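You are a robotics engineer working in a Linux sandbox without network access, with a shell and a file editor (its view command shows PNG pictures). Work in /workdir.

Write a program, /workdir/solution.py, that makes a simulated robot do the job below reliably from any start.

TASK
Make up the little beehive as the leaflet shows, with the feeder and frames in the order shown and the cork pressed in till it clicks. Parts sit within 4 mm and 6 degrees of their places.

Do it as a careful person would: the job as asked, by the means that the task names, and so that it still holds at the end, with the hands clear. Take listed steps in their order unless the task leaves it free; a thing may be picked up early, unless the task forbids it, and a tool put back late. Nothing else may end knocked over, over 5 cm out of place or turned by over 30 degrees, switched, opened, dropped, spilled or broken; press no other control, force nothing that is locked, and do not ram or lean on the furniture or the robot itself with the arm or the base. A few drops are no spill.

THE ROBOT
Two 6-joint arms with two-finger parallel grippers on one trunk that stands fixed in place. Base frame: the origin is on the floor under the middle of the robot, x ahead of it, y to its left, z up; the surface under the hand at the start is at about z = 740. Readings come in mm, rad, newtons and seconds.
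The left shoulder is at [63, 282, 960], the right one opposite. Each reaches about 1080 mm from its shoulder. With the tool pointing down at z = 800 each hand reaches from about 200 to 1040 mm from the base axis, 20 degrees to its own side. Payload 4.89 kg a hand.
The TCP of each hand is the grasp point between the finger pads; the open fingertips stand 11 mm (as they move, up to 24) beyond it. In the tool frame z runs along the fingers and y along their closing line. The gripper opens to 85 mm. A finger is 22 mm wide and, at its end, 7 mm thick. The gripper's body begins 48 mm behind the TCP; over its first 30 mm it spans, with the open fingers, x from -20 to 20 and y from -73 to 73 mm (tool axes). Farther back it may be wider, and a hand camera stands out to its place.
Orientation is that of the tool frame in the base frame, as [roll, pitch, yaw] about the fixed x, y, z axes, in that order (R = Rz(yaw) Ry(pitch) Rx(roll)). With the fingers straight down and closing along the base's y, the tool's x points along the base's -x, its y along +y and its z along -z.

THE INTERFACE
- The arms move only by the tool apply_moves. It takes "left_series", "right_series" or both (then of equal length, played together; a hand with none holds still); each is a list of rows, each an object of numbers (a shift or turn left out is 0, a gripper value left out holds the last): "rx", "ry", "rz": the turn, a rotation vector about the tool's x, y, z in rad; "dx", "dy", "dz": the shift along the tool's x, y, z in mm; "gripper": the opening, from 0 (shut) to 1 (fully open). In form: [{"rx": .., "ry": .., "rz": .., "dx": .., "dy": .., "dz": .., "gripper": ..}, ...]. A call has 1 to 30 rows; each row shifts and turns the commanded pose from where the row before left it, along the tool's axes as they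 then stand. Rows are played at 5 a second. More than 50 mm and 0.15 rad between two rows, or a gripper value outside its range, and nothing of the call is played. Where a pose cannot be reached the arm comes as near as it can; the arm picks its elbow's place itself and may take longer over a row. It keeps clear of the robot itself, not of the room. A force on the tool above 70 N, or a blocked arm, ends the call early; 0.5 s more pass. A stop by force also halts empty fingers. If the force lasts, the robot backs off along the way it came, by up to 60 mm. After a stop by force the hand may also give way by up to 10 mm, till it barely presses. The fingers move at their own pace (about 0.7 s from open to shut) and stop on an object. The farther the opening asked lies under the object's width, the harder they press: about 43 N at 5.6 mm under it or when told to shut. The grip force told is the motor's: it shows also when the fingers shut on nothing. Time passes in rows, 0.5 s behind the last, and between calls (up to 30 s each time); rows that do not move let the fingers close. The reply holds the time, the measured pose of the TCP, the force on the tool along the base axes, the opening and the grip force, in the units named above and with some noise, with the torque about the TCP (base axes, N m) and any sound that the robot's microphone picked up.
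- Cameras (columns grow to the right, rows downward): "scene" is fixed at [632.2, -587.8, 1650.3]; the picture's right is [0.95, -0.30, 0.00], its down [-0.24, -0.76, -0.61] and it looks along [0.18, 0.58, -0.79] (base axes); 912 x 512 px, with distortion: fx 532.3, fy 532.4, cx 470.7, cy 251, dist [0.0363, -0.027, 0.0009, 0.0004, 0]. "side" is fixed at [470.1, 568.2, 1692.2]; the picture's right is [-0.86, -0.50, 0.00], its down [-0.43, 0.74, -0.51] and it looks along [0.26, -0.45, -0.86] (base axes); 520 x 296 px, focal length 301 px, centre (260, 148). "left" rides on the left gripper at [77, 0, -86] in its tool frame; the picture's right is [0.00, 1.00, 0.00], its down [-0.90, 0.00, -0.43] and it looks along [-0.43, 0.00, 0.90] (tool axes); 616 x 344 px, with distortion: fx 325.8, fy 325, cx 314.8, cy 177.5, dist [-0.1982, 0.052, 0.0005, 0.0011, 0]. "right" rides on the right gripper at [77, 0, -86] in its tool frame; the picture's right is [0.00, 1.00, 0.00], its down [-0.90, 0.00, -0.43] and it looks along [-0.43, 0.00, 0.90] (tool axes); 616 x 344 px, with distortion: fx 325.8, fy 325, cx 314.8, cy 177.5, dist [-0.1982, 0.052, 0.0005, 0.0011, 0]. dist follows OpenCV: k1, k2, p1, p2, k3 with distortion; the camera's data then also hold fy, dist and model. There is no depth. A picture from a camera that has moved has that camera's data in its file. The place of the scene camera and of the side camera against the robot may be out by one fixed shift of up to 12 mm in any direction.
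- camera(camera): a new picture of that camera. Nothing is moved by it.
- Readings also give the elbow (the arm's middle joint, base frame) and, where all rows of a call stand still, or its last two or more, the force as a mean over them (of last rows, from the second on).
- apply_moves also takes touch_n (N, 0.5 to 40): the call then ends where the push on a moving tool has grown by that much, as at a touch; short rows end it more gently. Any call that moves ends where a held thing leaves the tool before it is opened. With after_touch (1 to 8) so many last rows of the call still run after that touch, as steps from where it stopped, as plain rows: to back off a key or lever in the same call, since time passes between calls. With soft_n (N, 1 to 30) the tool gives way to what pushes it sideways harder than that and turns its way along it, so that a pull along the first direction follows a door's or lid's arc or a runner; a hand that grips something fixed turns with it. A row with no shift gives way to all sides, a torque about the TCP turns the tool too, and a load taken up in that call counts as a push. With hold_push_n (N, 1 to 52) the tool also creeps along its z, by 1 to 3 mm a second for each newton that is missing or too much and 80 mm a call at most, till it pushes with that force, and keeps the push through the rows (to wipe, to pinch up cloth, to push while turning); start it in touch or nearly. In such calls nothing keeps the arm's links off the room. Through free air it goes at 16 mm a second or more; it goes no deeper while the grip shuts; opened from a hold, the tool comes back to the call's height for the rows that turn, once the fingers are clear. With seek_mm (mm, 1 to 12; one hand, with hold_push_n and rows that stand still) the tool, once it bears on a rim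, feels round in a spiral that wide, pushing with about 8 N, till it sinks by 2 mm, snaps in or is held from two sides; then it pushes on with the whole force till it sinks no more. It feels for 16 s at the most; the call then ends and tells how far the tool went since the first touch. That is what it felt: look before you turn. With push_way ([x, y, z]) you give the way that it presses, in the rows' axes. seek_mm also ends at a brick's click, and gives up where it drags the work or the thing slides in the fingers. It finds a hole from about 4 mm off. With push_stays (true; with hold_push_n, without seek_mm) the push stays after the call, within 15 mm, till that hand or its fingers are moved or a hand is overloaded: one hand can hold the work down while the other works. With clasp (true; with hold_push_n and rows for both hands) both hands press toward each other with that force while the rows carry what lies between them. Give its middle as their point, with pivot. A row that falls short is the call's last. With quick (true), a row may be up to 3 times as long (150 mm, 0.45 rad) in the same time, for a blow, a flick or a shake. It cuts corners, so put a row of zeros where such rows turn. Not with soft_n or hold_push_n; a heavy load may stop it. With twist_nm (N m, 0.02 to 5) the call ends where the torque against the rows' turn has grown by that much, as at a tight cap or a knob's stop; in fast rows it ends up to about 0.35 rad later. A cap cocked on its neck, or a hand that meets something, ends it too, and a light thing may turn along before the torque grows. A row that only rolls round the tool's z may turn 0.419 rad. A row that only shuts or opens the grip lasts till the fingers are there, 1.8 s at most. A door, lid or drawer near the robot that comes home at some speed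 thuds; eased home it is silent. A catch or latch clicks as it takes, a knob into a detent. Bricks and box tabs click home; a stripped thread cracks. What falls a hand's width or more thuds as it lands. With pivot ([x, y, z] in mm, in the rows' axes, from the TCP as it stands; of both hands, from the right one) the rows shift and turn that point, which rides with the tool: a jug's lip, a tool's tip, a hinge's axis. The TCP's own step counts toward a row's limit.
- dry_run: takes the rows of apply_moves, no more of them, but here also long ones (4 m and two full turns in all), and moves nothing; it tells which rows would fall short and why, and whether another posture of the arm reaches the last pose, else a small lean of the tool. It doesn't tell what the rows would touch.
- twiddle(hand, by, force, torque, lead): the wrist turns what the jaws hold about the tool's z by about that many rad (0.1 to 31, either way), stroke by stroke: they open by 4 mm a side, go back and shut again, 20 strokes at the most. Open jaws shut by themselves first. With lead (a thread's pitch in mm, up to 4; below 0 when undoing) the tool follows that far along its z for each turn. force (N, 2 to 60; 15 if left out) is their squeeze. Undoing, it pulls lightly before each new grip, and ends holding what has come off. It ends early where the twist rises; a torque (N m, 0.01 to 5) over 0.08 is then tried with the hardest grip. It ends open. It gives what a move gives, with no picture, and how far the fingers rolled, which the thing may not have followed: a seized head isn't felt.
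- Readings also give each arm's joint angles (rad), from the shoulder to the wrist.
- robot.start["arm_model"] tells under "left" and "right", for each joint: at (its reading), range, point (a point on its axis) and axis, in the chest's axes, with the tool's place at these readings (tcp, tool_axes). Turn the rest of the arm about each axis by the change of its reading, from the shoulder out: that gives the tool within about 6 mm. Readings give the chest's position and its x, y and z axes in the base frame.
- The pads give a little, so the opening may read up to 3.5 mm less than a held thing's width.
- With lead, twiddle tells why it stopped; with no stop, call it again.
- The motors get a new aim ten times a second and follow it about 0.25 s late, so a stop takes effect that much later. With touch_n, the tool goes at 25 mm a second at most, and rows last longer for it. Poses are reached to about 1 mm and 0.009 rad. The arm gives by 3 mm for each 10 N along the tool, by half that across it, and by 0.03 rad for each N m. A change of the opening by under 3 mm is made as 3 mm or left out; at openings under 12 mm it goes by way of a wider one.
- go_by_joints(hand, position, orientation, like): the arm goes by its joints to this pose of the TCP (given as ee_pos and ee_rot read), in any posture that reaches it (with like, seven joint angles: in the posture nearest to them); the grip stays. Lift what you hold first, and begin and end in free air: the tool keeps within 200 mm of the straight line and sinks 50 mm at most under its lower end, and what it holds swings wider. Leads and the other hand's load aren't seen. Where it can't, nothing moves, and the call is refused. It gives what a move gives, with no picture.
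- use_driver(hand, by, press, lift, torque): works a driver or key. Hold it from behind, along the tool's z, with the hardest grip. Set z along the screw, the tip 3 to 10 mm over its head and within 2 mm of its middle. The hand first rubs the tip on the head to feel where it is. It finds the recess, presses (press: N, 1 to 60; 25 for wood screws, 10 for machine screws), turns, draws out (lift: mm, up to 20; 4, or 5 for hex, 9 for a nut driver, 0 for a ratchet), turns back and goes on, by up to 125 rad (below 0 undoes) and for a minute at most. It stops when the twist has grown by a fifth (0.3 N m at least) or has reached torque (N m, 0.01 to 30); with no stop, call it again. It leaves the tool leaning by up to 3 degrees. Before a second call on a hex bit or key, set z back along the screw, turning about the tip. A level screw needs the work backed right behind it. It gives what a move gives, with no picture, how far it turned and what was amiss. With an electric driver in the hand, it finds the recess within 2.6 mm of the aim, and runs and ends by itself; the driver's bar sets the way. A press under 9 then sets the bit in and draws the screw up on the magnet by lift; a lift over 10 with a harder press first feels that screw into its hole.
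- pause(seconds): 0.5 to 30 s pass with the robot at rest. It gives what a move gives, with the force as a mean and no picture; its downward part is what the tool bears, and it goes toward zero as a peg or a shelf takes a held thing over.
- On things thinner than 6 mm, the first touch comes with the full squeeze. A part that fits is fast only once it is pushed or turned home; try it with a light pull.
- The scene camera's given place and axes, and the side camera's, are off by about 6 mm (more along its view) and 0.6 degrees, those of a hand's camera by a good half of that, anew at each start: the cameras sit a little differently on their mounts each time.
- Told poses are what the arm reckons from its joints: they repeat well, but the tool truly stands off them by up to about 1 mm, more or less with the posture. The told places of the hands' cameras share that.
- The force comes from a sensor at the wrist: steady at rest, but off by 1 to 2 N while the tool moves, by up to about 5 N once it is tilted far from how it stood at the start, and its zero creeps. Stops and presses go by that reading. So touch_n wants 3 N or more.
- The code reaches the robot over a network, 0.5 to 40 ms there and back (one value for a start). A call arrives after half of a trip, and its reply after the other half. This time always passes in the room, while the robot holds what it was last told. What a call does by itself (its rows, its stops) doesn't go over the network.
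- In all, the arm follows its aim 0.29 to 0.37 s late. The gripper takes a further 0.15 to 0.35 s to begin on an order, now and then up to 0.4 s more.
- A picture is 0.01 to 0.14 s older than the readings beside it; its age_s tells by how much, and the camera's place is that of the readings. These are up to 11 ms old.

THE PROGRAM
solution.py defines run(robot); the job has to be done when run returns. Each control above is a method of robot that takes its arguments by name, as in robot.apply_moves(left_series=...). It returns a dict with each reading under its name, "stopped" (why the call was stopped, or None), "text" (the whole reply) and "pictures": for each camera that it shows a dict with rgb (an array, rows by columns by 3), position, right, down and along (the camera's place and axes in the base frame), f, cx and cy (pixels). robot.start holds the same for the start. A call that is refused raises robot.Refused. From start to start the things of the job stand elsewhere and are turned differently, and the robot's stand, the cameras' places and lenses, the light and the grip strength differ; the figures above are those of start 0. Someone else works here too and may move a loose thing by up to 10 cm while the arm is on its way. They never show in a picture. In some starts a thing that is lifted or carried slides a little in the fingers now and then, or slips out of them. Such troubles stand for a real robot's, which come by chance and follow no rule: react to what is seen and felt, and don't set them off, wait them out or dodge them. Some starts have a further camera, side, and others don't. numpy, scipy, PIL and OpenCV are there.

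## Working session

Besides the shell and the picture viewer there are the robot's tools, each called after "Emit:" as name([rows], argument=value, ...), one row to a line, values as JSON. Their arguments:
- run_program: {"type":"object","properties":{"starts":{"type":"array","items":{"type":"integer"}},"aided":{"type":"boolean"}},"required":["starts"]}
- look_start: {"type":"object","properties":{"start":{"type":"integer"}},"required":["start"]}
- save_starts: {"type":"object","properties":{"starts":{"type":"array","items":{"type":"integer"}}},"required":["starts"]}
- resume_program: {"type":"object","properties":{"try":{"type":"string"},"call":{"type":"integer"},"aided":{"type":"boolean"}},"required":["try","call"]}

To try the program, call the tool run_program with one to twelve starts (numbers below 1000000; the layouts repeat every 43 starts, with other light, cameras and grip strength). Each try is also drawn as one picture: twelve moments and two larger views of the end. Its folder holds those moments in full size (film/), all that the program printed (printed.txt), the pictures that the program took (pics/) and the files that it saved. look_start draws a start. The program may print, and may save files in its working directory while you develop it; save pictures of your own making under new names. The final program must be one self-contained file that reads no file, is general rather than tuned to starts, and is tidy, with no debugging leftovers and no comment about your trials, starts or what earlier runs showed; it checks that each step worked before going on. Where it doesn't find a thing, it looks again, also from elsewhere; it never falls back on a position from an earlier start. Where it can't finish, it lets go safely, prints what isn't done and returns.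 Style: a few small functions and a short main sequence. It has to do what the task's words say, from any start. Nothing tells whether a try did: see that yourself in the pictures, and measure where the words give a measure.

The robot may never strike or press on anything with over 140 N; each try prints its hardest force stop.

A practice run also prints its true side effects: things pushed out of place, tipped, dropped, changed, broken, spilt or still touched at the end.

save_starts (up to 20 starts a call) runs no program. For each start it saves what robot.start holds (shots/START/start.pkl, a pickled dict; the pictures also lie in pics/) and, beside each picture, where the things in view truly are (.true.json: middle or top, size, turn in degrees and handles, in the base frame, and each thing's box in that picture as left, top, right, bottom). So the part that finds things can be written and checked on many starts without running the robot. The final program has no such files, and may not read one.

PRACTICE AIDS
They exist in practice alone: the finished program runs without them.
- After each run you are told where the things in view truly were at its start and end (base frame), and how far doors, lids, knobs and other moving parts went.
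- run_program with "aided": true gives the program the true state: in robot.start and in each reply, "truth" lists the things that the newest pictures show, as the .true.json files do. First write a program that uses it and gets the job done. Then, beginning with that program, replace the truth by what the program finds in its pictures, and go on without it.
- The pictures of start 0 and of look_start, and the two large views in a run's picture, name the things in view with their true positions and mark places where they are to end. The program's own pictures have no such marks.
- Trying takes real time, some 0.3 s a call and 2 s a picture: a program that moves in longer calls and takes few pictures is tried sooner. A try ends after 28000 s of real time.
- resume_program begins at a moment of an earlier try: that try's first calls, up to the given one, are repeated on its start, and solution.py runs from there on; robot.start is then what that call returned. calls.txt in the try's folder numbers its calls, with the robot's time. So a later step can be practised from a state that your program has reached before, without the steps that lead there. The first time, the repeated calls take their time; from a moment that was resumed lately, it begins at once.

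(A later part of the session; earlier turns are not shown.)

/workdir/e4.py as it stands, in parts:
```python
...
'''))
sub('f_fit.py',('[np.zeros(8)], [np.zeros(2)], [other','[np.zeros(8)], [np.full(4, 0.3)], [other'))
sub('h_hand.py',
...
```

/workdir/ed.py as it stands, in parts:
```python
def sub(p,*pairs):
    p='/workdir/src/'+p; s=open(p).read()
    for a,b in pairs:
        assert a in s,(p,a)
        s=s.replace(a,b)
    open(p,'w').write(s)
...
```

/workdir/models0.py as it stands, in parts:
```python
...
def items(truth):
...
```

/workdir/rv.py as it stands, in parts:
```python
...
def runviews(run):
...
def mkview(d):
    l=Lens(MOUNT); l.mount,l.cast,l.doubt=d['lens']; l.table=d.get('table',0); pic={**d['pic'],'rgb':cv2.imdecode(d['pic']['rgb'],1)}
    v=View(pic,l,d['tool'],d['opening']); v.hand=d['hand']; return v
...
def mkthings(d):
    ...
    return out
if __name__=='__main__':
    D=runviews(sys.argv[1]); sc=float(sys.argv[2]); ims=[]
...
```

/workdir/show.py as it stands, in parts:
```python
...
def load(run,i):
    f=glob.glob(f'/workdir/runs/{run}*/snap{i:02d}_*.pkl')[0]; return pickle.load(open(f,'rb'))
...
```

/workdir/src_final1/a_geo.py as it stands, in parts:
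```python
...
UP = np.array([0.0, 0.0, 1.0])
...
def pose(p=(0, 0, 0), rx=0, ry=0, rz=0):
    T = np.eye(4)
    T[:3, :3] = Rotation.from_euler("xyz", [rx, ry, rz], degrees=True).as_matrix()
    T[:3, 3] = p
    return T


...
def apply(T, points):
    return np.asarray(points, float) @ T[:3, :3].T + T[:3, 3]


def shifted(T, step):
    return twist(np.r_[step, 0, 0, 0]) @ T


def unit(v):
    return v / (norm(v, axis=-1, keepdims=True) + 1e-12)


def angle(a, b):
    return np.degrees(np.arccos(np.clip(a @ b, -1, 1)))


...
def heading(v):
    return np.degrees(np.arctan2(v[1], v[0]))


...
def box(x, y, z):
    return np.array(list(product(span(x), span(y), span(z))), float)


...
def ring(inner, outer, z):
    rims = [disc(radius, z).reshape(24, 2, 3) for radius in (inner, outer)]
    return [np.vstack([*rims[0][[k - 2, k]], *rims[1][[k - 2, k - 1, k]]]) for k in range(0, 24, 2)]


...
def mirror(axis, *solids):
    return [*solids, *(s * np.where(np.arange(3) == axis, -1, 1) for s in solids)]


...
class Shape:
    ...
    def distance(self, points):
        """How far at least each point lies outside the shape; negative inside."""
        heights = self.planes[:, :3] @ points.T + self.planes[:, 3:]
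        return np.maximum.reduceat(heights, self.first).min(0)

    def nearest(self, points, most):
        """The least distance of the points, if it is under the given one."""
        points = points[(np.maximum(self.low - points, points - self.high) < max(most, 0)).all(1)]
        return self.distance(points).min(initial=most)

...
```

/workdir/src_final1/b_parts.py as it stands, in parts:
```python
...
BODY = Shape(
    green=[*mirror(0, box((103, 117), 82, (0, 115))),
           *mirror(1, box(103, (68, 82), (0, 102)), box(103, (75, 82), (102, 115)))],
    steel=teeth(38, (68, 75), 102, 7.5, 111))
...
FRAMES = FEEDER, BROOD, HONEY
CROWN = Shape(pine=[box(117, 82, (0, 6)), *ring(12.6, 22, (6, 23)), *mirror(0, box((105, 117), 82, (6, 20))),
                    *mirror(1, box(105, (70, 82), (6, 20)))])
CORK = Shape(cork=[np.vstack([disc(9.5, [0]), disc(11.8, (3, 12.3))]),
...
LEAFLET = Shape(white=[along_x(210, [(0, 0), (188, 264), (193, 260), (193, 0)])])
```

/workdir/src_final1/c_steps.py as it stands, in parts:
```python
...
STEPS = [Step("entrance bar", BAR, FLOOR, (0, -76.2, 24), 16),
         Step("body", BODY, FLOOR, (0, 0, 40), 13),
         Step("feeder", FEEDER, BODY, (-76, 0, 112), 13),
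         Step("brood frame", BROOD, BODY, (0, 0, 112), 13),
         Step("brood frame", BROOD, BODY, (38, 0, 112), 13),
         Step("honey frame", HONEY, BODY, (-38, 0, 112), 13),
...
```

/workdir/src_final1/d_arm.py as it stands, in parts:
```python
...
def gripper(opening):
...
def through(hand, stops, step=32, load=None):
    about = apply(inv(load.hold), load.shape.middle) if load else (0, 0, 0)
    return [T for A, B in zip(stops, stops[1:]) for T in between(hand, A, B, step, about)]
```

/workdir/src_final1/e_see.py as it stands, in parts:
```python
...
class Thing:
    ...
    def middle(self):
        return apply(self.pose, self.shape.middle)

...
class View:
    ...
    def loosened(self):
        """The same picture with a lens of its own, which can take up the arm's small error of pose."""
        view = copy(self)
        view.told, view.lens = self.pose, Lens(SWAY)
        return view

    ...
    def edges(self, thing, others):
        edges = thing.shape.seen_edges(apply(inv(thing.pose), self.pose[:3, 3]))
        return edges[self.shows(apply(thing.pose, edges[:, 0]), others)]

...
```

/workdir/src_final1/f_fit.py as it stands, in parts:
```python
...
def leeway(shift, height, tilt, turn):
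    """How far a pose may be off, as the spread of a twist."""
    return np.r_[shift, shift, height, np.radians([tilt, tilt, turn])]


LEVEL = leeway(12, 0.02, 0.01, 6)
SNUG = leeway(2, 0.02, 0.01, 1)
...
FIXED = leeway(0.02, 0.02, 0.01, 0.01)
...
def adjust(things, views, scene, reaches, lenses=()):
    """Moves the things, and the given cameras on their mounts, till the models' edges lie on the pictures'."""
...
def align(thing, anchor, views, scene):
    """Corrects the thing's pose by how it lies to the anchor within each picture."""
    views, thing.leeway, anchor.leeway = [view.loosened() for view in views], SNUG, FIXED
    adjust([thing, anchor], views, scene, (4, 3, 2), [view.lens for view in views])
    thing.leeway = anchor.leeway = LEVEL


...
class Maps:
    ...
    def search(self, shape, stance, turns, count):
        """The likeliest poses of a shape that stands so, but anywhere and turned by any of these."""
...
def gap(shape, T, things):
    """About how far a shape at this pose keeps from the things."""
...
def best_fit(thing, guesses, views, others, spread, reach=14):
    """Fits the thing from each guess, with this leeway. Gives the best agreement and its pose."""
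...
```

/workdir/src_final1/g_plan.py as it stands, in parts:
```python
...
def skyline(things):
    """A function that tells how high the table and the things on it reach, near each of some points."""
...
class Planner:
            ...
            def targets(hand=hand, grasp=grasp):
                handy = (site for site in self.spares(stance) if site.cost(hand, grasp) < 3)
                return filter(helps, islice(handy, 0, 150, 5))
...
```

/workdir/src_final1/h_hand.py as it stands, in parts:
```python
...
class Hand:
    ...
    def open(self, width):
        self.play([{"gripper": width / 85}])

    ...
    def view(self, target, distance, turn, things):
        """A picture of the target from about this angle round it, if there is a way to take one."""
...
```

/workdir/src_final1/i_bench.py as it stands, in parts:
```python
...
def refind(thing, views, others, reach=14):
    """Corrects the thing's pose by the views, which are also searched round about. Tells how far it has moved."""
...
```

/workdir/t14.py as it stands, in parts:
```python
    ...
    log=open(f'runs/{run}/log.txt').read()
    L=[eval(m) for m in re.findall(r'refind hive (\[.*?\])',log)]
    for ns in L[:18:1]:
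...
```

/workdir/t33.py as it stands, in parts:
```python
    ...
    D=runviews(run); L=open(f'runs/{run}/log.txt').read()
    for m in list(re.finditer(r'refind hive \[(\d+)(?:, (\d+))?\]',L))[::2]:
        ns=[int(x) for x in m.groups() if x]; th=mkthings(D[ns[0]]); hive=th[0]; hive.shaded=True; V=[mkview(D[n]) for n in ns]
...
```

View /workdir/pics/a.png

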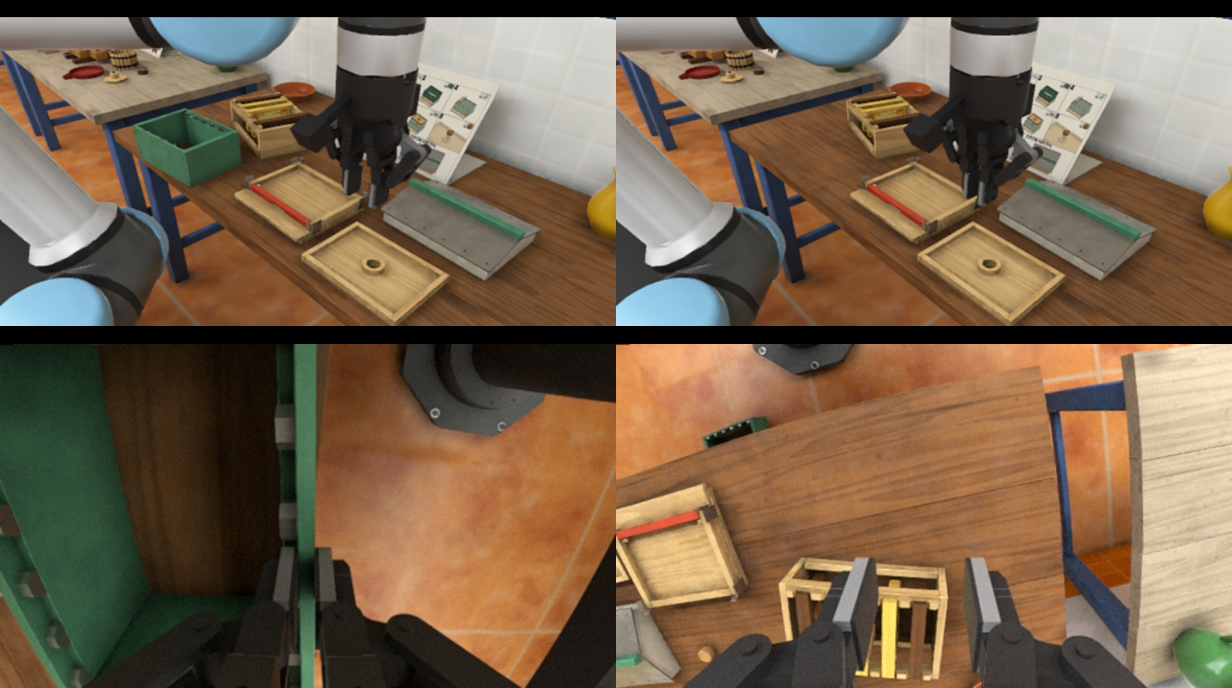

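```bash
cd /workdir && cat >> t49.py <<'E'
    t=j.targets()[0]; print('lift',t.lift,'goal mid',apply(t.pose,BODY.middle).round())
    for o in oth: print(o.name,o.middle.round(),apply(o.pose,o.shape.corners)[:,2].max().round(),round(gap(BODY,shifted(t.pose,32*UP),[o]),1))
    tops=skyline([o for o in oth if o.shape is not LEAFLET]); E=shifted(t.pose,t.lift)@ld.hold
    hang=np.vstack([gripper(14).points,apply(inv(ld.hold),BODY.points)])
    for T in through(j.hand,[S,E],20,ld)[::2]:
        P=apply(T,hang); d=tops(P)-P[:,2]; k=d.argmax(); print(apply(T@inv(ld.hold),BODY.middle).round(),round(T[2,3]+25+d[k]-S[2,3]),P[k].round(),tops(P)[k].round())
E
python t49.py | tail -28
```

```text
   [(526, 197, 823), (538, 154, 823), (550, 112, 823), (550, 112, 861), (550, 112, 914), (554, 98, 929), (564, 62, 929), (580, 8, 929), (597, -54, 929), (612, -108, 929), (623, -144, 929)]
right 0.4 True tool [451. 189. 871.] [-0. -0. -1.]
   [(526, 197, 823), (538, 154, 823), (550, 112, 823), (550, 112, 861), (550, 112, 914), (554, 98, 929), (564, 62, 929), (580, 8, 929), (597, -54, 929), (612, -108, 929), (623, -144, 929)]
left 0.4 True tool [451. 189. 871.] [-0. -0. -1.]
   [(526, 197, 823), (538, 154, 823), (550, 112, 823), (550, 112, 861), (550, 112, 914), (554, 98, 929), (564, 62, 929), (580, 8, 929), (597, -54, 929), (612, -108, 929), (623, -144, 929)]
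lift [ 0.  0. 32.] goal mid [ 627. -158.  838.]
brood frame [767. 100. 800.] 848.0 30.0
brood frame [817. 269. 800.] 848.0 30.0
cork stopper [ 849. -216.  753.] 766.0 30.0
crown board [ 565. -428.  752.] 763.0 30.0
entrance bar [ 551. -158.  772.] 780.0 30.0
frame feeder [893. -66. 787.] 834.0 30.0
hive floor [ 610. -158.  766.] 792.0 20.0
hive roof [ 799. -463.  782.] 823.0 30.0
honey frame [792. 184. 800.] 848.0 30.0
honey frame [804. 226. 800.] 848.0 30.0
frame holder [792. 184. 793.] 846.0 30.0
leaflet [1034. -120.  872.] 1004.0 30.0
[529. 186. 823.] 1 [599. 309. 765.] 740.0
[536. 162. 826.] 1 [606. 285. 769.] 740.0
[545. 131. 830.] 1 [616. 253. 773.] 740.0
[556.  91. 836.] 53 [586. -24. 778.] 792.0
[569.  44. 842.] 53 [574. -59. 785.] 792.0
[583.  -5. 849.] 107 [661.  95. 791.] 846.0
[597. -52. 855.] 99 [675.  66. 798.] 838.0
[608. -92. 861.] 53 [688.  -9. 803.] 792.0
[ 617. -123.  865.] 53 [698. -10. 807.] 792.0
[ 624. -147.  868.] 53 [705. -32. 811.] 792.0
```

```bash
cd /workdir && cat > t50.py <<'E'
import pickle,glob,numpy as np,re
for p in sorted(glob.glob('runs/0[23]*/views.pkl')):
    if p[5:8]<'027': continue
    D=pickle.load(open(p,'rb')); st={}; body=None; o={}
    for d in D:
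        t={x['name']:x for x in d['truth'] or []}
        if 'hive body' in t: body=np.array(t['hive body']['centre'][:2]); yaw=t['hive body']['yaw']
        if 'hive floor' in t: fl=t['hive floor']
        nb=len(d['built'])
        if 'crown board' in t and body is not None and abs(t['crown board']['centre'][2]-906)<1 and nb>=7:
            a=np.radians(fl['yaw']); R=np.array([[np.cos(a),np.sin(a)],[-np.sin(a),np.cos(a)]])
            off=tuple((R@(np.array(t['crown board']['centre'][:2])-body)).round(1).tolist()); L=o.setdefault(nb,[])
            if not L or L[-1]!=off: L.append(off)
    S=[U[:2,3] for m,U in D[-1]['built'] if m in('body','crown board')]
    print(p[5:-10].replace('_start',' '),'believed',(S[1]-S[0]).round(1) if len(S)>1 else '',' | '.join(f"{k}:"+'>'.join(f'{x:+.1f},{y:+.1f}' for x,y in v) for k,v in o.items()))
E
python t50.py; grep -n camera runs/034_start5012/calls.txt | awk '{printf "%d:%ds ", NR-1, $2}' | cut -c580-
```

```text
027 137 believed [ 1.2 -0.3] 7:+1.6,-1.5 | 8:+1.6,-1.5 | 9:+1.6,-1.5
027 140 believed [ 0.1 -0.4] 7:+1.3,+0.6>+0.0,+0.0 | 8:+0.0,+0.0>+0.3,+0.9 | 9:+0.3,+0.9>+0.7,+1.9
027 144 believed [0.8 0.2] 7:+1.0,+0.2 | 8:+1.0,+0.2 | 9:+1.0,+0.2
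027 145 believed [1.4 0.5] 7:+1.1,+0.9 | 8:+1.1,+0.9>+2.1,+0.9 | 9:+2.1,+0.9
027 148 believed [-0.   0.5] 7:-0.1,+1.0 | 8:-0.1,+1.0 | 9:-0.1,+1.0
027 149 believed [0.7 0.4] 7:+1.0,+1.0 | 8:+1.0,+1.0 | 9:+1.0,+1.0
028 150 believed [0.2 0.2] 7:+0.0,+1.0 | 8:+0.0,+1.0>-1.0,+1.0>+0.0,+1.0 | 9:+0.0,+1.0>-2.9,+4.1>-1.9,+3.0
028 153 believed [0.5 0.2] 7:+1.2,+0.7 | 8:+1.2,+0.7 | 9:+1.2,+0.7>+1.0,-0.2
028 154 believed [0.1 0.4] 7:-1.0,-0.1 | 8:-1.0,-0.1 | 9:-1.0,-0.1
028 157 believed [0.5 0.7] 7:+1.0,+1.0 | 8:+1.0,+1.0 | 9:+1.0,+1.0
028 158 believed [ 1.4 -0.2] 7:+1.9,-1.2 | 8:+1.9,-1.2 | 9:+1.9,-1.2>+2.0,-0.2
028 159 believed [-1.  -0.1] 7:-1.0,+0.0 | 8:-1.0,+0.0>-1.0,-1.0 | 9:-1.0,-1.0
028 160 believed [0.2 0.8] 7:+0.9,+1.1 | 8:+0.9,+1.1
028 161 believed [0.2 0. ] 7:+0.8,+1.2 | 8:+0.8,+1.2 | 9:+0.8,+1.2
030 160 believed [0.2 1.3] 7:-0.1,+2.0 | 8:-0.1,+2.0 | 9:-0.1,+2.0>+1.0,+0.1
030 162 believed [0.5 1.1] 7:+0.9,+2.1 | 8:+0.9,+2.1>-0.1,+2.0 | 9:-0.1,+2.0>-0.1,+1.0
030 163 believed [ 1.1 -0.1] 7:+2.0,-1.1 | 8:+2.0,-1.1 | 9:+2.0,-1.1>+1.0,-1.0
030 168 believed [-0.1 -0. ] 7:+0.0,+0.0 | 8:+0.0,+0.0>-1.0,-0.2 | 9:-1.0,-0.2
030 169 believed [-0.1  0.7] 7:-1.0,-0.3 | 8:-1.0,-0.3 | 9:-1.0,-0.3
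030 171 believed [0.3 0.1] 7:+0.1,+1.0 | 8:+0.1,+1.0>+0.0,+0.0 | 9:+0.0,+0.0
031 131 believed  
031 133 believed  
032 132 believed [-0.7 -0.1] 7:-1.1,-0.9 | 8:-1.1,-0.9>-1.0,+0.1 | 9:-1.0,+0.1
032 135 believed [-0.4  0.8] 7:-1.0,+1.0 | 8:-1.0,+1.0 | 9:-1.0,+1.0
032 136 believed [0.1 0.5] 7:+0.0,+0.0 | 8:+0.0,+0.0 | 9:+0.0,+0.0
032 138 believed [-1.6  0.4] 7:-2.2,+1.8 | 8:-2.2,+1.8>-1.2,+1.9 | 9:-1.2,+1.9
032 143 believed [0.4 0.6] 7:+2.1,+0.7>+0.1,+1.0 | 8:+0.1,+1.0 | 9:+0.1,+1.0
032 147 believed [-0.9  0.3] 7:-1.9,+2.1 | 8:-1.9,+2.1 | 9:-1.9,+2.1
032 174 believed [0.3 1. ] 7:+0.0,+0.0 | 8:+0.0,+0.0>-1.0,+0.1 | 9:-1.0,+0.1
032 176 believed [ 0.2 -0.5] 7:+0.9,-1.1 | 8:+0.9,-1.1>+1.0,-0.1 | 9:+1.0,-0.1
033 177 believed [0.1 0.3] 7:+0.0,+0.0 | 8:+0.0,+0.0 | 9:+0.0,+0.0>+0.1,-1.0
033 178 believed [-0.1 -0.3] 7:+13.5,+47.8>-0.9,-1.1 | 8:-0.9,-1.1>-1.0,-0.1 | 9:-1.0,-0.1>-0.9,-1.1
033 179 believed [ 0.3 -0.2] 7:+0.0,+0.0 | 8:+0.0,+0.0
033 180 believed [ 0.6 -1.5] 7:+1.4,-2.5 | 8:+1.4,-2.5>+1.6,-1.5 | 9:+1.6,-1.5
5:579s 76:586s 77:597s 78:609s 79:609s 80:612s 81:612s 82:631s 83:636s 84:645s 85:661s 86:668s 87:678s 88:685s 89:687s 90:715s 91:720s 92:736s 93:742s 94:752s 95:766s 96:766s 97:770s 98:770s 99:799s 100:804s 101:814s 
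```

```bash
cd /workdir && cat > t51.py <<'E'
# crown verify: believed vs true offset from the body, for variants
from rv import *
import re,os
def cases(name):
    out=[]
    for p in sorted(glob.glob('runs/0[23]*/log.txt')):
        if p[5:8]<'027': continue
        L=open(p).read().split('\n'); D=None
        for i,l in enumerate(L):
            if 'VERIFY '+name in l:
                ns=eval(re.search(r'refind hive (\[.*?\])',[m for m in L[:i] if 'refind hive' in m][-1]).group(1))
                D=D or runviews(p[5:-8]); t={}
                for d in D[:ns[-1]+1]: t.update({x['name']:x for x in d['truth'] or []})
                out.append((p[5:-8],[D[n] for n in ns],t))
    return out
if not os.path.exists('/tmp/crown.pkl'): pickle.dump({n:cases(n) for n in('crown board','roof')},open('/tmp/crown.pkl','wb'))
C=pickle.load(open('/tmp/crown.pkl','rb'))
def apart(thing,other,m):
    rest=copy(thing); rest.shape=copy(thing.shape)
    rest.shape.edges=thing.shape.edges[other.shape.distance(apply(inv(other.pose)@thing.pose,thing.shape.edges[:,0]))>m]
    return rest
def prep(name,ds,t):
    th=mkthings(ds[0]); V=[mkview(d) for d in ds]; hive=[x for x in th if x.name=='hive'][0]; hive.shaded=True; part=[x for x in th if x.name==name][0]
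    step=[s for s in STEPS if s.name==name][0]; oth=[x for x in th if x is not part]
    refind(hive,V,[x for x in th if x is not hive]); part.pose=step.nearest(hive,part)
    s,part.pose=best_fit(part,[part.pose],V,oth,SNUG)
    true=np.array(t[{'roof':'hive roof'}.get(name,name)]['centre'][:2])-t['hive body']['centre'][:2]
    return th,V,hive,part,step,true
def rel(hive,part): return (part.pose[:2,3]-(hive.pose@hive.seats[BODY])[:2,3])
def report(tag,R):
    R=np.array(R); b,t,bw,tw_=R[:,0],R[:,1],R[:,2],R[:,3]
    print(tag,'rms local',np.sqrt(((t-b)**2).mean(0)).round(2),'slope',((b*t).sum(0)/(t*t).sum(0)).round(2),'bias world',(bw-tw_).mean(0).round(2),'max',norm(t-b,axis=1).max().round(1),flush=True)
if __name__=='__main__':
  for name in sys.argv[1:]:
    res={}
    for tag,ds,t in C[name]:
        th,V,hive,part,step,true=prep(name,ds,t); R=hive.pose[:2,:2].T
        for m in (None,3,8):
            h=copy(hive) if m is None else apart(hive,part,m); p=copy(part); sc=[h,p]+[x for x in th if x not in (hive,part)]
            align(h,p,V,sc); b=rel(h,p); res.setdefault(m,[]).append((R@b,R@true,b,true))
    for m,r in res.items(): report(f'{name} {m} n={len(r)}',r)
E
time python t51.py "crown board" roof
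```

```text
crown board None n=34 rms local [0.52 0.83] slope [0.69 0.35] bias world [-0.65 -0.05] max 2.2
crown board 3 n=34 rms local [0.44 0.68] slope [0.81 0.6 ] bias world [-0.35 -0.15] max 1.6
crown board 8 n=34 rms local [0.43 0.68] slope [0.81 0.61] bias world [-0.34 -0.15] max 1.6
roof None n=46 rms local [0.45 0.71] slope [0.9  0.72] bias world [ 0.08 -0.21] max 1.9
roof 3 n=46 rms local [0.45 0.71] slope [0.9  0.72] bias world [ 0.08 -0.21] max 1.9
roof 8 n=46 rms local [0.45 0.71] slope [0.9  0.72] bias world [ 0.08 -0.21] max 1.9
real	7m47.419s
user	14m27.637s
sys	0m9.755s
```

```bash
cd /workdir && cat > t52.py <<'E'
from t51 import *
os.environ['OMP_NUM_THREADS']='1'
name='crown board'; out=[]
for tag,ds,t in C[name]:
    th,V,hive,part,step,true=prep(name,ds,t); out.append((tag,th,V,hive,part,true,t))
pickle.dump([(tag,[(x.name,x.pose) for x in th],hive.seats[BODY],hive.shape.solids,hive.shape.edges,true) for tag,th,V,hive,part,true,t in out],open('/tmp/prep.pkl','wb'))
res={}; seat=[]
for tag,th,V,hive,part,true,t in out:
    R=hive.pose[:2,:2].T; fl=np.array(t['hive floor']['centre'][:2])+16.75*hive.pose[:2,1]; body=np.array(t['hive body']['centre'][:2])
    seat.append((hive.seats[BODY][:2,3],R@(body-fl)))
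    for key in ('all','bodyonly','flooronly'):
        h=apart(hive,part,4); p=copy(part); z=h.shape.edges[:,0,2]; e=h.shape.edges
        onbody=abs(BODY.distance(apply(inv(hive.seats[BODY]),e[:,0])))<0.05
        if key=='bodyonly': h.shape.edges=e[onbody]
        if key=='flooronly': h.shape.edges=e[~onbody]
        align(h,p,V,[h,p]+[x for x in th if x not in (hive,part)]); b=rel(h,p); res.setdefault(key+' vs body',[]).append((R@b,R@true,b,true))
        b=p.pose[:2,3]-h.pose[:2,3]; tf=true+body-fl; res.setdefault(key+' vs floor',[]).append((R@b,R@tf,b,tf))
seat=np.array(seat); print('seat believed mean/sd',seat[:,0].mean(0).round(2),seat[:,0].std(0).round(2),'true',seat[:,1].mean(0).round(2),seat[:,1].std(0).round(2),'diff',(seat[:,0]-seat[:,1]).mean(0).round(2),(seat[:,0]-seat[:,1]).std(0).round(2))
for k,r in res.items(): report(k,r); r=np.array(r); print('    mean local err',(r[:,0]-r[:,1]).mean(0).round(2),'true mean',r[:,1].mean(0).round(2),'sd',r[:,1].std(0).round(2))
E
time OMP_NUM_THREADS=1 OPENBLAS_NUM_THREADS=1 python t52.py
```

```text
seat believed mean/sd [-0.32 -0.34] [0.74 0.6 ] true [-0.1   0.06] [0.65 0.71] diff [-0.22 -0.4 ] [0.74 0.69]
all vs body rms local [0.44 0.68] slope [0.81 0.6 ] bias world [-0.35 -0.15] max 1.6
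    mean local err [0.17 0.05] true mean [0.27 0.32] sd [1.07 1.06]
all vs floor rms local [0.92 0.67] slope [0.51 0.56] bias world [-0.87 -0.01] max 2.0
    mean local err [-0.04 -0.37] true mean [0.17 0.38] sd [1.26 0.97]
bodyonly vs body rms local [0.66 0.73] slope [0.6  0.47] bias world [-0.72  0.08] max 2.0
    mean local err [ 0.02 -0.21] true mean [0.27 0.32] sd [1.07 1.06]
bodyonly vs floor rms local [1.24 1.01] slope [0.38 0.4 ] bias world [-1.24  0.23] max 2.8
    mean local err [-0.19 -0.63] true mean [0.17 0.38] sd [1.26 0.97]
flooronly vs body rms local [0.51 0.78] slope [0.98 0.67] bias world [-0.12 -0.35] max 2.1
    mean local err [0.29 0.18] true mean [0.27 0.32] sd [1.07 1.06]
flooronly vs floor rms local [0.73 0.54] slope [0.6  0.65] bias world [-0.65 -0.21] max 1.6
    mean local err [ 0.08 -0.23] true mean [0.17 0.38] sd [1.26 0.97]
real	1m58.171s
user	1m57.376s
sys	0m0.768s
```

```bash
cd /workdir && cat > t53.py <<'E'
from t51 import *
P=pickle.load(open('/tmp/prep.pkl','rb')); name='crown board'; out=[]
for (tag,ds,t),(_,poses,*_r,true) in zip(C[name],P):
    th=mkthings(ds[0]); V=[mkview(d) for d in ds]
    for x,(n,T) in zip(th,poses): x.pose=T
    hive=[x for x in th if x.name=='hive'][0]; part=[x for x in th if x.name==name][0]; out.append((th,V,hive,part,true,t))
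if __name__=='__main__':
  res={}; per={}; zs=[]
  for th,V,hive,part,true,t in out:
    R=hive.pose[:2,:2].T; fl=np.array(t['hive floor']['centre'][:2])+16.75*hive.pose[:2,1]; body=np.array(t['hive body']['centre'][:2]); rest=[x for x in th if x not in (hive,part)]
    for key,vs in (('0',V[:1]),('1',V[1:2]),('2',V[2:]),('02',V[::2]),('012',V)):
        h=apart(hive,part,4); p=copy(part); align(h,p,vs,[h,p]+rest); b=rel(h,p); res.setdefault(key,[]).append((R@b,R@true,b,true))
        if len(vs)==1:
            u=unit(vs[0].pose[:2,2]); per.setdefault(key,[]).append((u@(b-true),np.cross(np.r_[u,0],np.r_[b-true,0])[2],heading(u),angle(unit(part.middle-vs[0].pose[:3,3]),-UP)))
    h=apart(hive,part,4); p=copy(part); W=[v.loosened() for v in V]; h.leeway=FIXED; p.leeway=leeway(2,2,.01,1); adjust([h,p],W,[h,p]+rest,(4,3,2),[v.lens for v in W]); zs.append(np.r_[rel(h,p)-true,p.pose[2,3]-part.pose[2,3]])
  for k,r in res.items(): report(k,r)
  for k,r in per.items(): print(k,np.mean(r,0).round(2),np.std(r,0).round(2))
  print('free z',np.mean(zs,0).round(2),np.std(zs,0).round(2))
E
time OMP_NUM_THREADS=1 OPENBLAS_NUM_THREADS=1 python t53.py; grep -h -A3 -E '"(crown board|hive body|hive floor)"' shots/0/pics/000_scene.true.json | head -5 | cut -c1-900
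```

```text
0 rms local [0.6  0.78] slope [0.68 0.48] bias world [-0.34  0.5 ] max 1.9
1 rms local [0.69 0.93] slope [0.59 0.3 ] bias world [-0.85 -0.01] max 2.5
2 rms local [0.96 1.02] slope [0.86 0.79] bias world [-0.42 -1.03] max 2.9
02 rms local [0.4 0.7] slope [0.9  0.69] bias world [-0.13 -0.2 ] max 1.9
012 rms local [0.44 0.68] slope [0.81 0.6 ] bias world [-0.35 -0.15] max 1.6
0 [ -0.55  -0.25 -79.91  41.58] [0.56 0.54 0.46 1.06]
1 [-0.85 -0.01 -0.04 42.23] [0.58 0.54 0.38 1.28]
2 [-1.09  0.24 79.95 41.92] [0.67 0.53 0.34 1.11]
free z [-0.29 -0.16 -0.83] [0.47 0.54 0.23]
{"time_s": 0.0, "things": [{"name": "hive floor", "centre": [837.0, 53.0, 766.0], "size": [247.0, 210.0, 52.0], "yaw": -103.0, "tilt": 0, "foot_top_z": [740.0, 792.0], "box": [418, 200, 529, 313]}, {"name": "entrance bar", "centre": [1053.0, 175.0, 748.0], "size": [204.0, 14.0, 16.0], "yaw": -93.0, "tilt": 0, "foot_top_z": [740.0, 755.0], "box": [525, 166, 560, 234]}, {"name": "hive body", "centre": [722.0, 379.0, 797.0], "size": [234.0, 164.0, 115.0], "yaw": -84.0, "tilt": 0, "foot_top_z": [740.0, 855.0], "box": [329, 98, 433, 205]}, {"name": "frame feeder", "centre": [925.0, 311.0, 801.0], "size": [22.0, 148.0, 95.0], "yaw": -90.0, "tilt": 0, "foot_top_z": [754.0, 849.0], "box": [439, 129, 504, 154]}, {"name": "honey frame", "centre": [925.0, 399.0, 800.0], "size": [20.0, 148.0, 97.0], "yaw": -90.0, "tilt": 0, "foot_top_z": [752.0, 849.0], "box": [429, 107, 491, 130]}, {"name": "brood 
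real	0m59.180s
user	0m58.605s
sys	0m0.564s
```

```bash
cd /workdir && cat > t54.py <<'E'
import pickle,glob,collections
A=collections.defaultdict(collections.Counter)
for p in sorted(glob.glob('runs/03[02]*/views.pkl')):
    D=pickle.load(open(p,'rb'))
    for tag,ds in (('start',D[:8]),('end',D[-3:])):
        for n,k in {(x['name'],(tuple(x['foot_top_z']),x['centre'][2],tuple(x['size']))) for d in ds for x in d['truth'] or [] if 'foot_top_z' in x and not x['tilt']}: A[n,tag][k]+=1
for k in sorted(A): print(k,A[k].most_common(3))
E
python t54.py | grep -E "hive|crown|cork|frame|bar"
cat > t55.py <<'E'
# free-height fits of each part at its verify, and of loose parts on the table
from t53 import *
Z={}
for th,V,hive,part,true,t in out[::2]:
    rest=[x for x in th if x not in (hive,part)]
    h=apart(hive,part,4); e=h.shape.edges; onbody=abs(BODY.distance(apply(inv(hive.seats[BODY]),e[:,0])))<0.05
    for key,sel in (('all',e[:,0,2]>-9),('body',onbody),('floor',~onbody)):
      for pk,psel in (('whole',lambda z:z>-1),('bottom',lambda z:z<.1),('rim',lambda z:abs(z-20)<.1),('inner',lambda z:abs(z-6)<.1),('collar',lambda z:z>22.9)):
        if key!='all' and pk!='whole': continue
        g=copy(h); g.shape=copy(h.shape); g.shape.edges=e[sel]; p=copy(part); p.shape=copy(CROWN); p.shape.edges=CROWN.edges[psel(CROWN.edges[:,0,2])]
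        W=[v.loosened() for v in V]; g.leeway=FIXED; p.leeway=leeway(2,2,.01,1); adjust([g,p],W,[g,p]+rest,(4,3,2),[v.lens for v in W]); Z.setdefault((key,pk),[]).append(p.pose[2,3]-part.pose[2,3])
for k,z in Z.items(): print(k,np.mean(z).round(2),np.std(z).round(2))
E
OMP_NUM_THREADS=1 OPENBLAS_NUM_THREADS=1 python t55.py
```

```text
('brood frame', 'end') [(((795.0, 892.0), 843.0, (20.0, 148.0, 97.0)), 14)]
('brood frame', 'start') [(((752.0, 849.0), 800.0, (20.0, 148.0, 97.0)), 14)]
('cork stopper', 'end') [(((906.0, 933.0), 919.0, (32.0, 32.0, 27.0)), 14)]
('cork stopper', 'start') [(((740.0, 766.0), 753.0, (32.0, 32.0, 27.0)), 14)]
('crown board', 'end') [(((895.0, 918.0), 906.0, (234.0, 164.0, 23.0)), 14)]
('crown board', 'start') [(((740.0, 763.0), 751.0, (234.0, 164.0, 23.0)), 14)]
('entrance bar', 'end') [(((764.0, 779.0), 772.0, (204.0, 14.0, 16.0)), 14)]
('entrance bar', 'start') [(((740.0, 755.0), 748.0, (204.0, 14.0, 16.0)), 14)]
('frame feeder', 'end') [(((797.0, 892.0), 844.0, (22.0, 148.0, 95.0)), 14)]
('frame feeder', 'start') [(((754.0, 849.0), 801.0, (22.0, 148.0, 95.0)), 8), (((740.0, 835.0), 787.0, (22.0, 148.0, 95.0)), 4)]
('frame holder', 'end') [(((740.0, 847.0), 793.0, (256.0, 164.0, 107.0)), 6)]
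('frame holder', 'start') [(((740.0, 847.0), 793.0, (256.0, 164.0, 107.0)), 14)]
('hive body', 'end') [(((780.0, 895.0), 837.0, (234.0, 164.0, 115.0)), 14)]
('hive body', 'start') [(((740.0, 855.0), 797.0, (234.0, 164.0, 115.0)), 14)]
('hive floor', 'end') [(((740.0, 792.0), 766.0, (247.0, 210.0, 52.0)), 14)]
('hive floor', 'start') [(((740.0, 792.0), 766.0, (247.0, 210.0, 52.0)), 14)]
('hive leaflet', 'start') [(((740.0, 1005.0), 873.0, (420.0, 193.0, 265.0)), 7)]
('hive roof', 'end') [(((887.0, 971.0), 929.0, (268.0, 200.0, 84.0)), 14)]
('hive roof', 'start') [(((740.0, 824.0), 782.0, (268.0, 200.0, 84.0)), 14)]
('honey frame', 'end') [(((795.0, 892.0), 843.0, (20.0, 148.0, 97.0)), 14)]
('honey frame', 'start') [(((752.0, 849.0), 800.0, (20.0, 148.0, 97.0)), 14)]
('all', 'whole') -0.85 0.18
('all', 'bottom') -0.55 0.48
('all', 'rim') -0.88 0.16
('all', 'inner') 0.0 0.0
('all', 'collar') -0.94 0.22
('body', 'whole') -0.81 0.11
('floor', 'whole') -0.74 0.16
```

```bash
cd /workdir && python - <<'E'
from ed import sub
sub('b_parts.py',("""*ring(12.6, 22, (6, 23)), *mirror(0, box((105, 117), 82, (6, 20))),
                    *mirror(1, box(105, (70, 82), (6, 20)))])""","""*ring(12.6, 22, (6, 22.1)), *mirror(0, box((105, 117), 82, (6, 19.2))),
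                    *mirror(1, box(105, (70, 82), (6, 19.2)))])"""))
sub('f_fit.py',('''    """Corrects the thing's pose by how it lies to the anchor within each picture."""
    views, thing.leeway, anchor.leeway = [view.loosened() for view in views], SNUG, FIXED
    adjust([thing, anchor], views, scene, (4, 3, 2), [view.lens for view in views])
    thing.leeway = anchor.leeway = LEVEL
''','''    """Corrects the thing's pose by how it lies to the anchor within each picture. Their seams count as the anchor's."""
    views, whole = [view.loosened() for view in views], thing.shape
    apart = anchor.shape.distance(apply(inv(anchor.pose) @ thing.pose, whole.edges[:, 0])) > 3
    thing.shape, thing.leeway, anchor.leeway = copy(whole), SNUG, FIXED
    thing.shape.edges = whole.edges[apart]
    adjust([thing, anchor], views, scene, (4, 3, 2), [view.lens for view in views])
    thing.shape, thing.leeway, anchor.leeway = whole, LEVEL, LEVEL
'''))
E
cat > t56.py <<'E'
from t51 import *
name='crown board'; res={}
for tag,ds,t in C[name]:
    th,V,hive,part,step,true=prep(name,ds,t); R=hive.pose[:2,:2].T; fl=np.array(t['hive floor']['centre'][:2])+16.75*hive.pose[:2,1]; tf=true+t['hive body']['centre'][:2]-fl
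    for k in range(2):
        align(hive,part,V,th); b=rel(hive,part); res.setdefault(f'{k} body',[]).append((R@b,R@true,b,true))
        b=part.pose[:2,3]-hive.pose[:2,3]; res.setdefault(f'{k} floor',[]).append((R@b,R@tf,b,tf))
for k,r in res.items(): report(k,r)
r=np.array(res['0 body']); print(sorted((round(norm(a[0]),1),round(norm(a[1]),1)) for a in r)[::-1].__repr__().replace('np.float64',''))
E
OMP_NUM_THREADS=1 OPENBLAS_NUM_THREADS=1 python t56.py
```

```text
0 body rms local [0.4  0.63] slope [0.87 0.66] bias world [-0.23 -0.17] max 1.6
0 floor rms local [0.85 0.62] slope [0.54 0.59] bias world [-0.75 -0.02] max 2.0
1 body rms local [0.4  0.63] slope [0.89 0.68] bias world [-0.19 -0.17] max 1.6
1 floor rms local [0.83 0.6 ] slope [0.56 0.61] bias world [-0.72 -0.03] max 1.9
[((2.3), (2.2)), ((2.2), (2.2)), ((2.1), (2.8)), ((2.0), (2.0)), ((1.9), (2.8)), ((1.9), (1.4)), ((1.8), (1.4)), ((1.7), (2.2)), ((1.7), (2.2)), ((1.6), (2.2)), ((1.6), (1.0)), ((1.4), (1.4)), ((1.3), (2.8)), ((1.3), (1.0)), ((1.3), (0.0)), ((1.2), (1.4)), ((1.2), (1.4)), ((1.2), (1.4)), ((1.2), (1.0)), ((1.2), (1.0)), ((1.1), (1.4)), ((1.1), (1.4)), ((1.0), (1.4)), ((0.9), (1.0)), ((0.9), (1.0)), ((0.8), (1.4)), ((0.7), (1.4)), ((0.7), (1.0)), ((0.7), (0.0)), ((0.6), (1.0)), ((0.6), (0.0)), ((0.4), (0.0)), ((0.3), (0.0)), ((0.2), (0.0))]
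```

```bash
cd /workdir && ls && grep -n "1\.8" src/*.py | head -20 && cat judge.py && wc -l src/*.py
```

```text
base0.py
base1.py
build.py
cal006.pkl
cal9.pkl
calib0.py
col9.pkl
collect_tail.py
dev.py
drop_true.pkl
e1.py
e2.py
e3.py
e4.py
ed.py
final_v1.py
fit0.pkl
fit0.py
geo.py
judge.py
kin0.py
leaf.pkl
lib0.py
models0.py
mont.py
mv.py
o1.txt
o1_before.txt
o2.txt
ov0.py
ov1.py
ov2.py
pics
pm.py
runs
rv.py
shots
show.py
solution.py
src
src_ctx3
src_ctx5
src_ctx6
src_ctx7
src_ctx8
src_ctx9
src_final1
start0
t1.py
t10.py
t11.py
t12.py
t13.py
t14.py
t15.py
t16.py
t17.py
t18.py
t19.py
t2.py
t20.py
t21.py
t22.py
t23.py
t24.py
t25.py
t26.py
t27.py
t28.py
t29.py
t3.py
t30.py
t31.py
t32.py
t33.py
t34.py
t35.py
t36.py
t37.py
t38.py
t39.py
t4.py
t40.py
t41.py
t42.py
t43.py
t44.py
t45.py
t46.py
t47.py
t48.py
t49.py
t5.py
t50.py
t51.py
t52.py
t53.py
t54.py
t55.py
t56.py
t6.py
t7.py
t8.py
t9.py
t_.py
truth.py
vol.py
src/b_parts.py:38:CORK = Shape(cork=[np.vstack([disc(9.5, [0]), disc(11.8, (3, 12.3))]),
src/c_steps.py:28:        return self.miss(hive, part) < (1.8 if self.shape in LIDS and not part.trued else 2.8)
src/f_space.py:22:        self.runs, self.likes = np.float32(total[:, :6] / weight), np.exp((total[:, 6:] - 1.8) / weight)
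def verdict(rows):
    "rows: (name, x, y, z, yaw); offsets of each part from its place in the floor's frame"
    _, fx, fy, fz, fa = [r for r in rows if "floor" in r[0]][0]; c, s = np.cos(np.radians(fa)), np.sin(np.radians(fa)); out = []
    places = dict(bar=[(0, -75.5, 772)], body=[(0, 0, 837)], feeder=[(-76, 0, 844)], brood=[(0, 0, 843), (38, 0, 843)], honey=[(-38, 0, 843), (76, 0, 843)], crown=[(0, 0, 906)], cork=[(0, 0, 919)], roof=[(0, 0, 929)])
    for k, P in places.items():
        got = sorted(((x - fx) * c + (y - fy) * s, -(x - fx) * s + (y - fy) * c - 16.75, z, a) for n, x, y, z, a in rows if k in n)
        assert len(got) == len(P), k
        out += [(k, np.linalg.norm(np.subtract(g[:3], p)), 0 if k == "cork" else abs((g[3] - fa + 90) % 180 - 90), g[2] - p[2]) for g, p in zip(got, P)]
    good = all(d <= 4 and a <= 6 and abs(z) < 1.1 for k, d, a, z in out); w = max(out, key=lambda o: o[1])
    return ("GOOD" if good else "BAD") + f" worst {w[0]} {w[1]:.1f} mm, turn {max(o[2] for o in out):.0f}"
#--
if __name__ == "__main__":
    import sys, numpy as np
    for line in sys.stdin:
        if line.strip():
            tag, *items = line.strip().split(";")
            print(tag, verdict([(i.split()[0], *map(float, i.split()[1:])) for i in items]))
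   186 src/a_geo.py
    49 src/b_parts.py
    40 src/c_steps.py
    96 src/d_arm.py
   196 src/e_see.py
   230 src/f_fit.py
    96 src/f_space.py
   411 src/g_plan.py
   119 src/h_hand.py
   206 src/i_bench.py
   314 src/j_job.py
    91 src/z_debug.py
    26 src/z_drop.py
    16 src/z_exp.py
  2076 total
```

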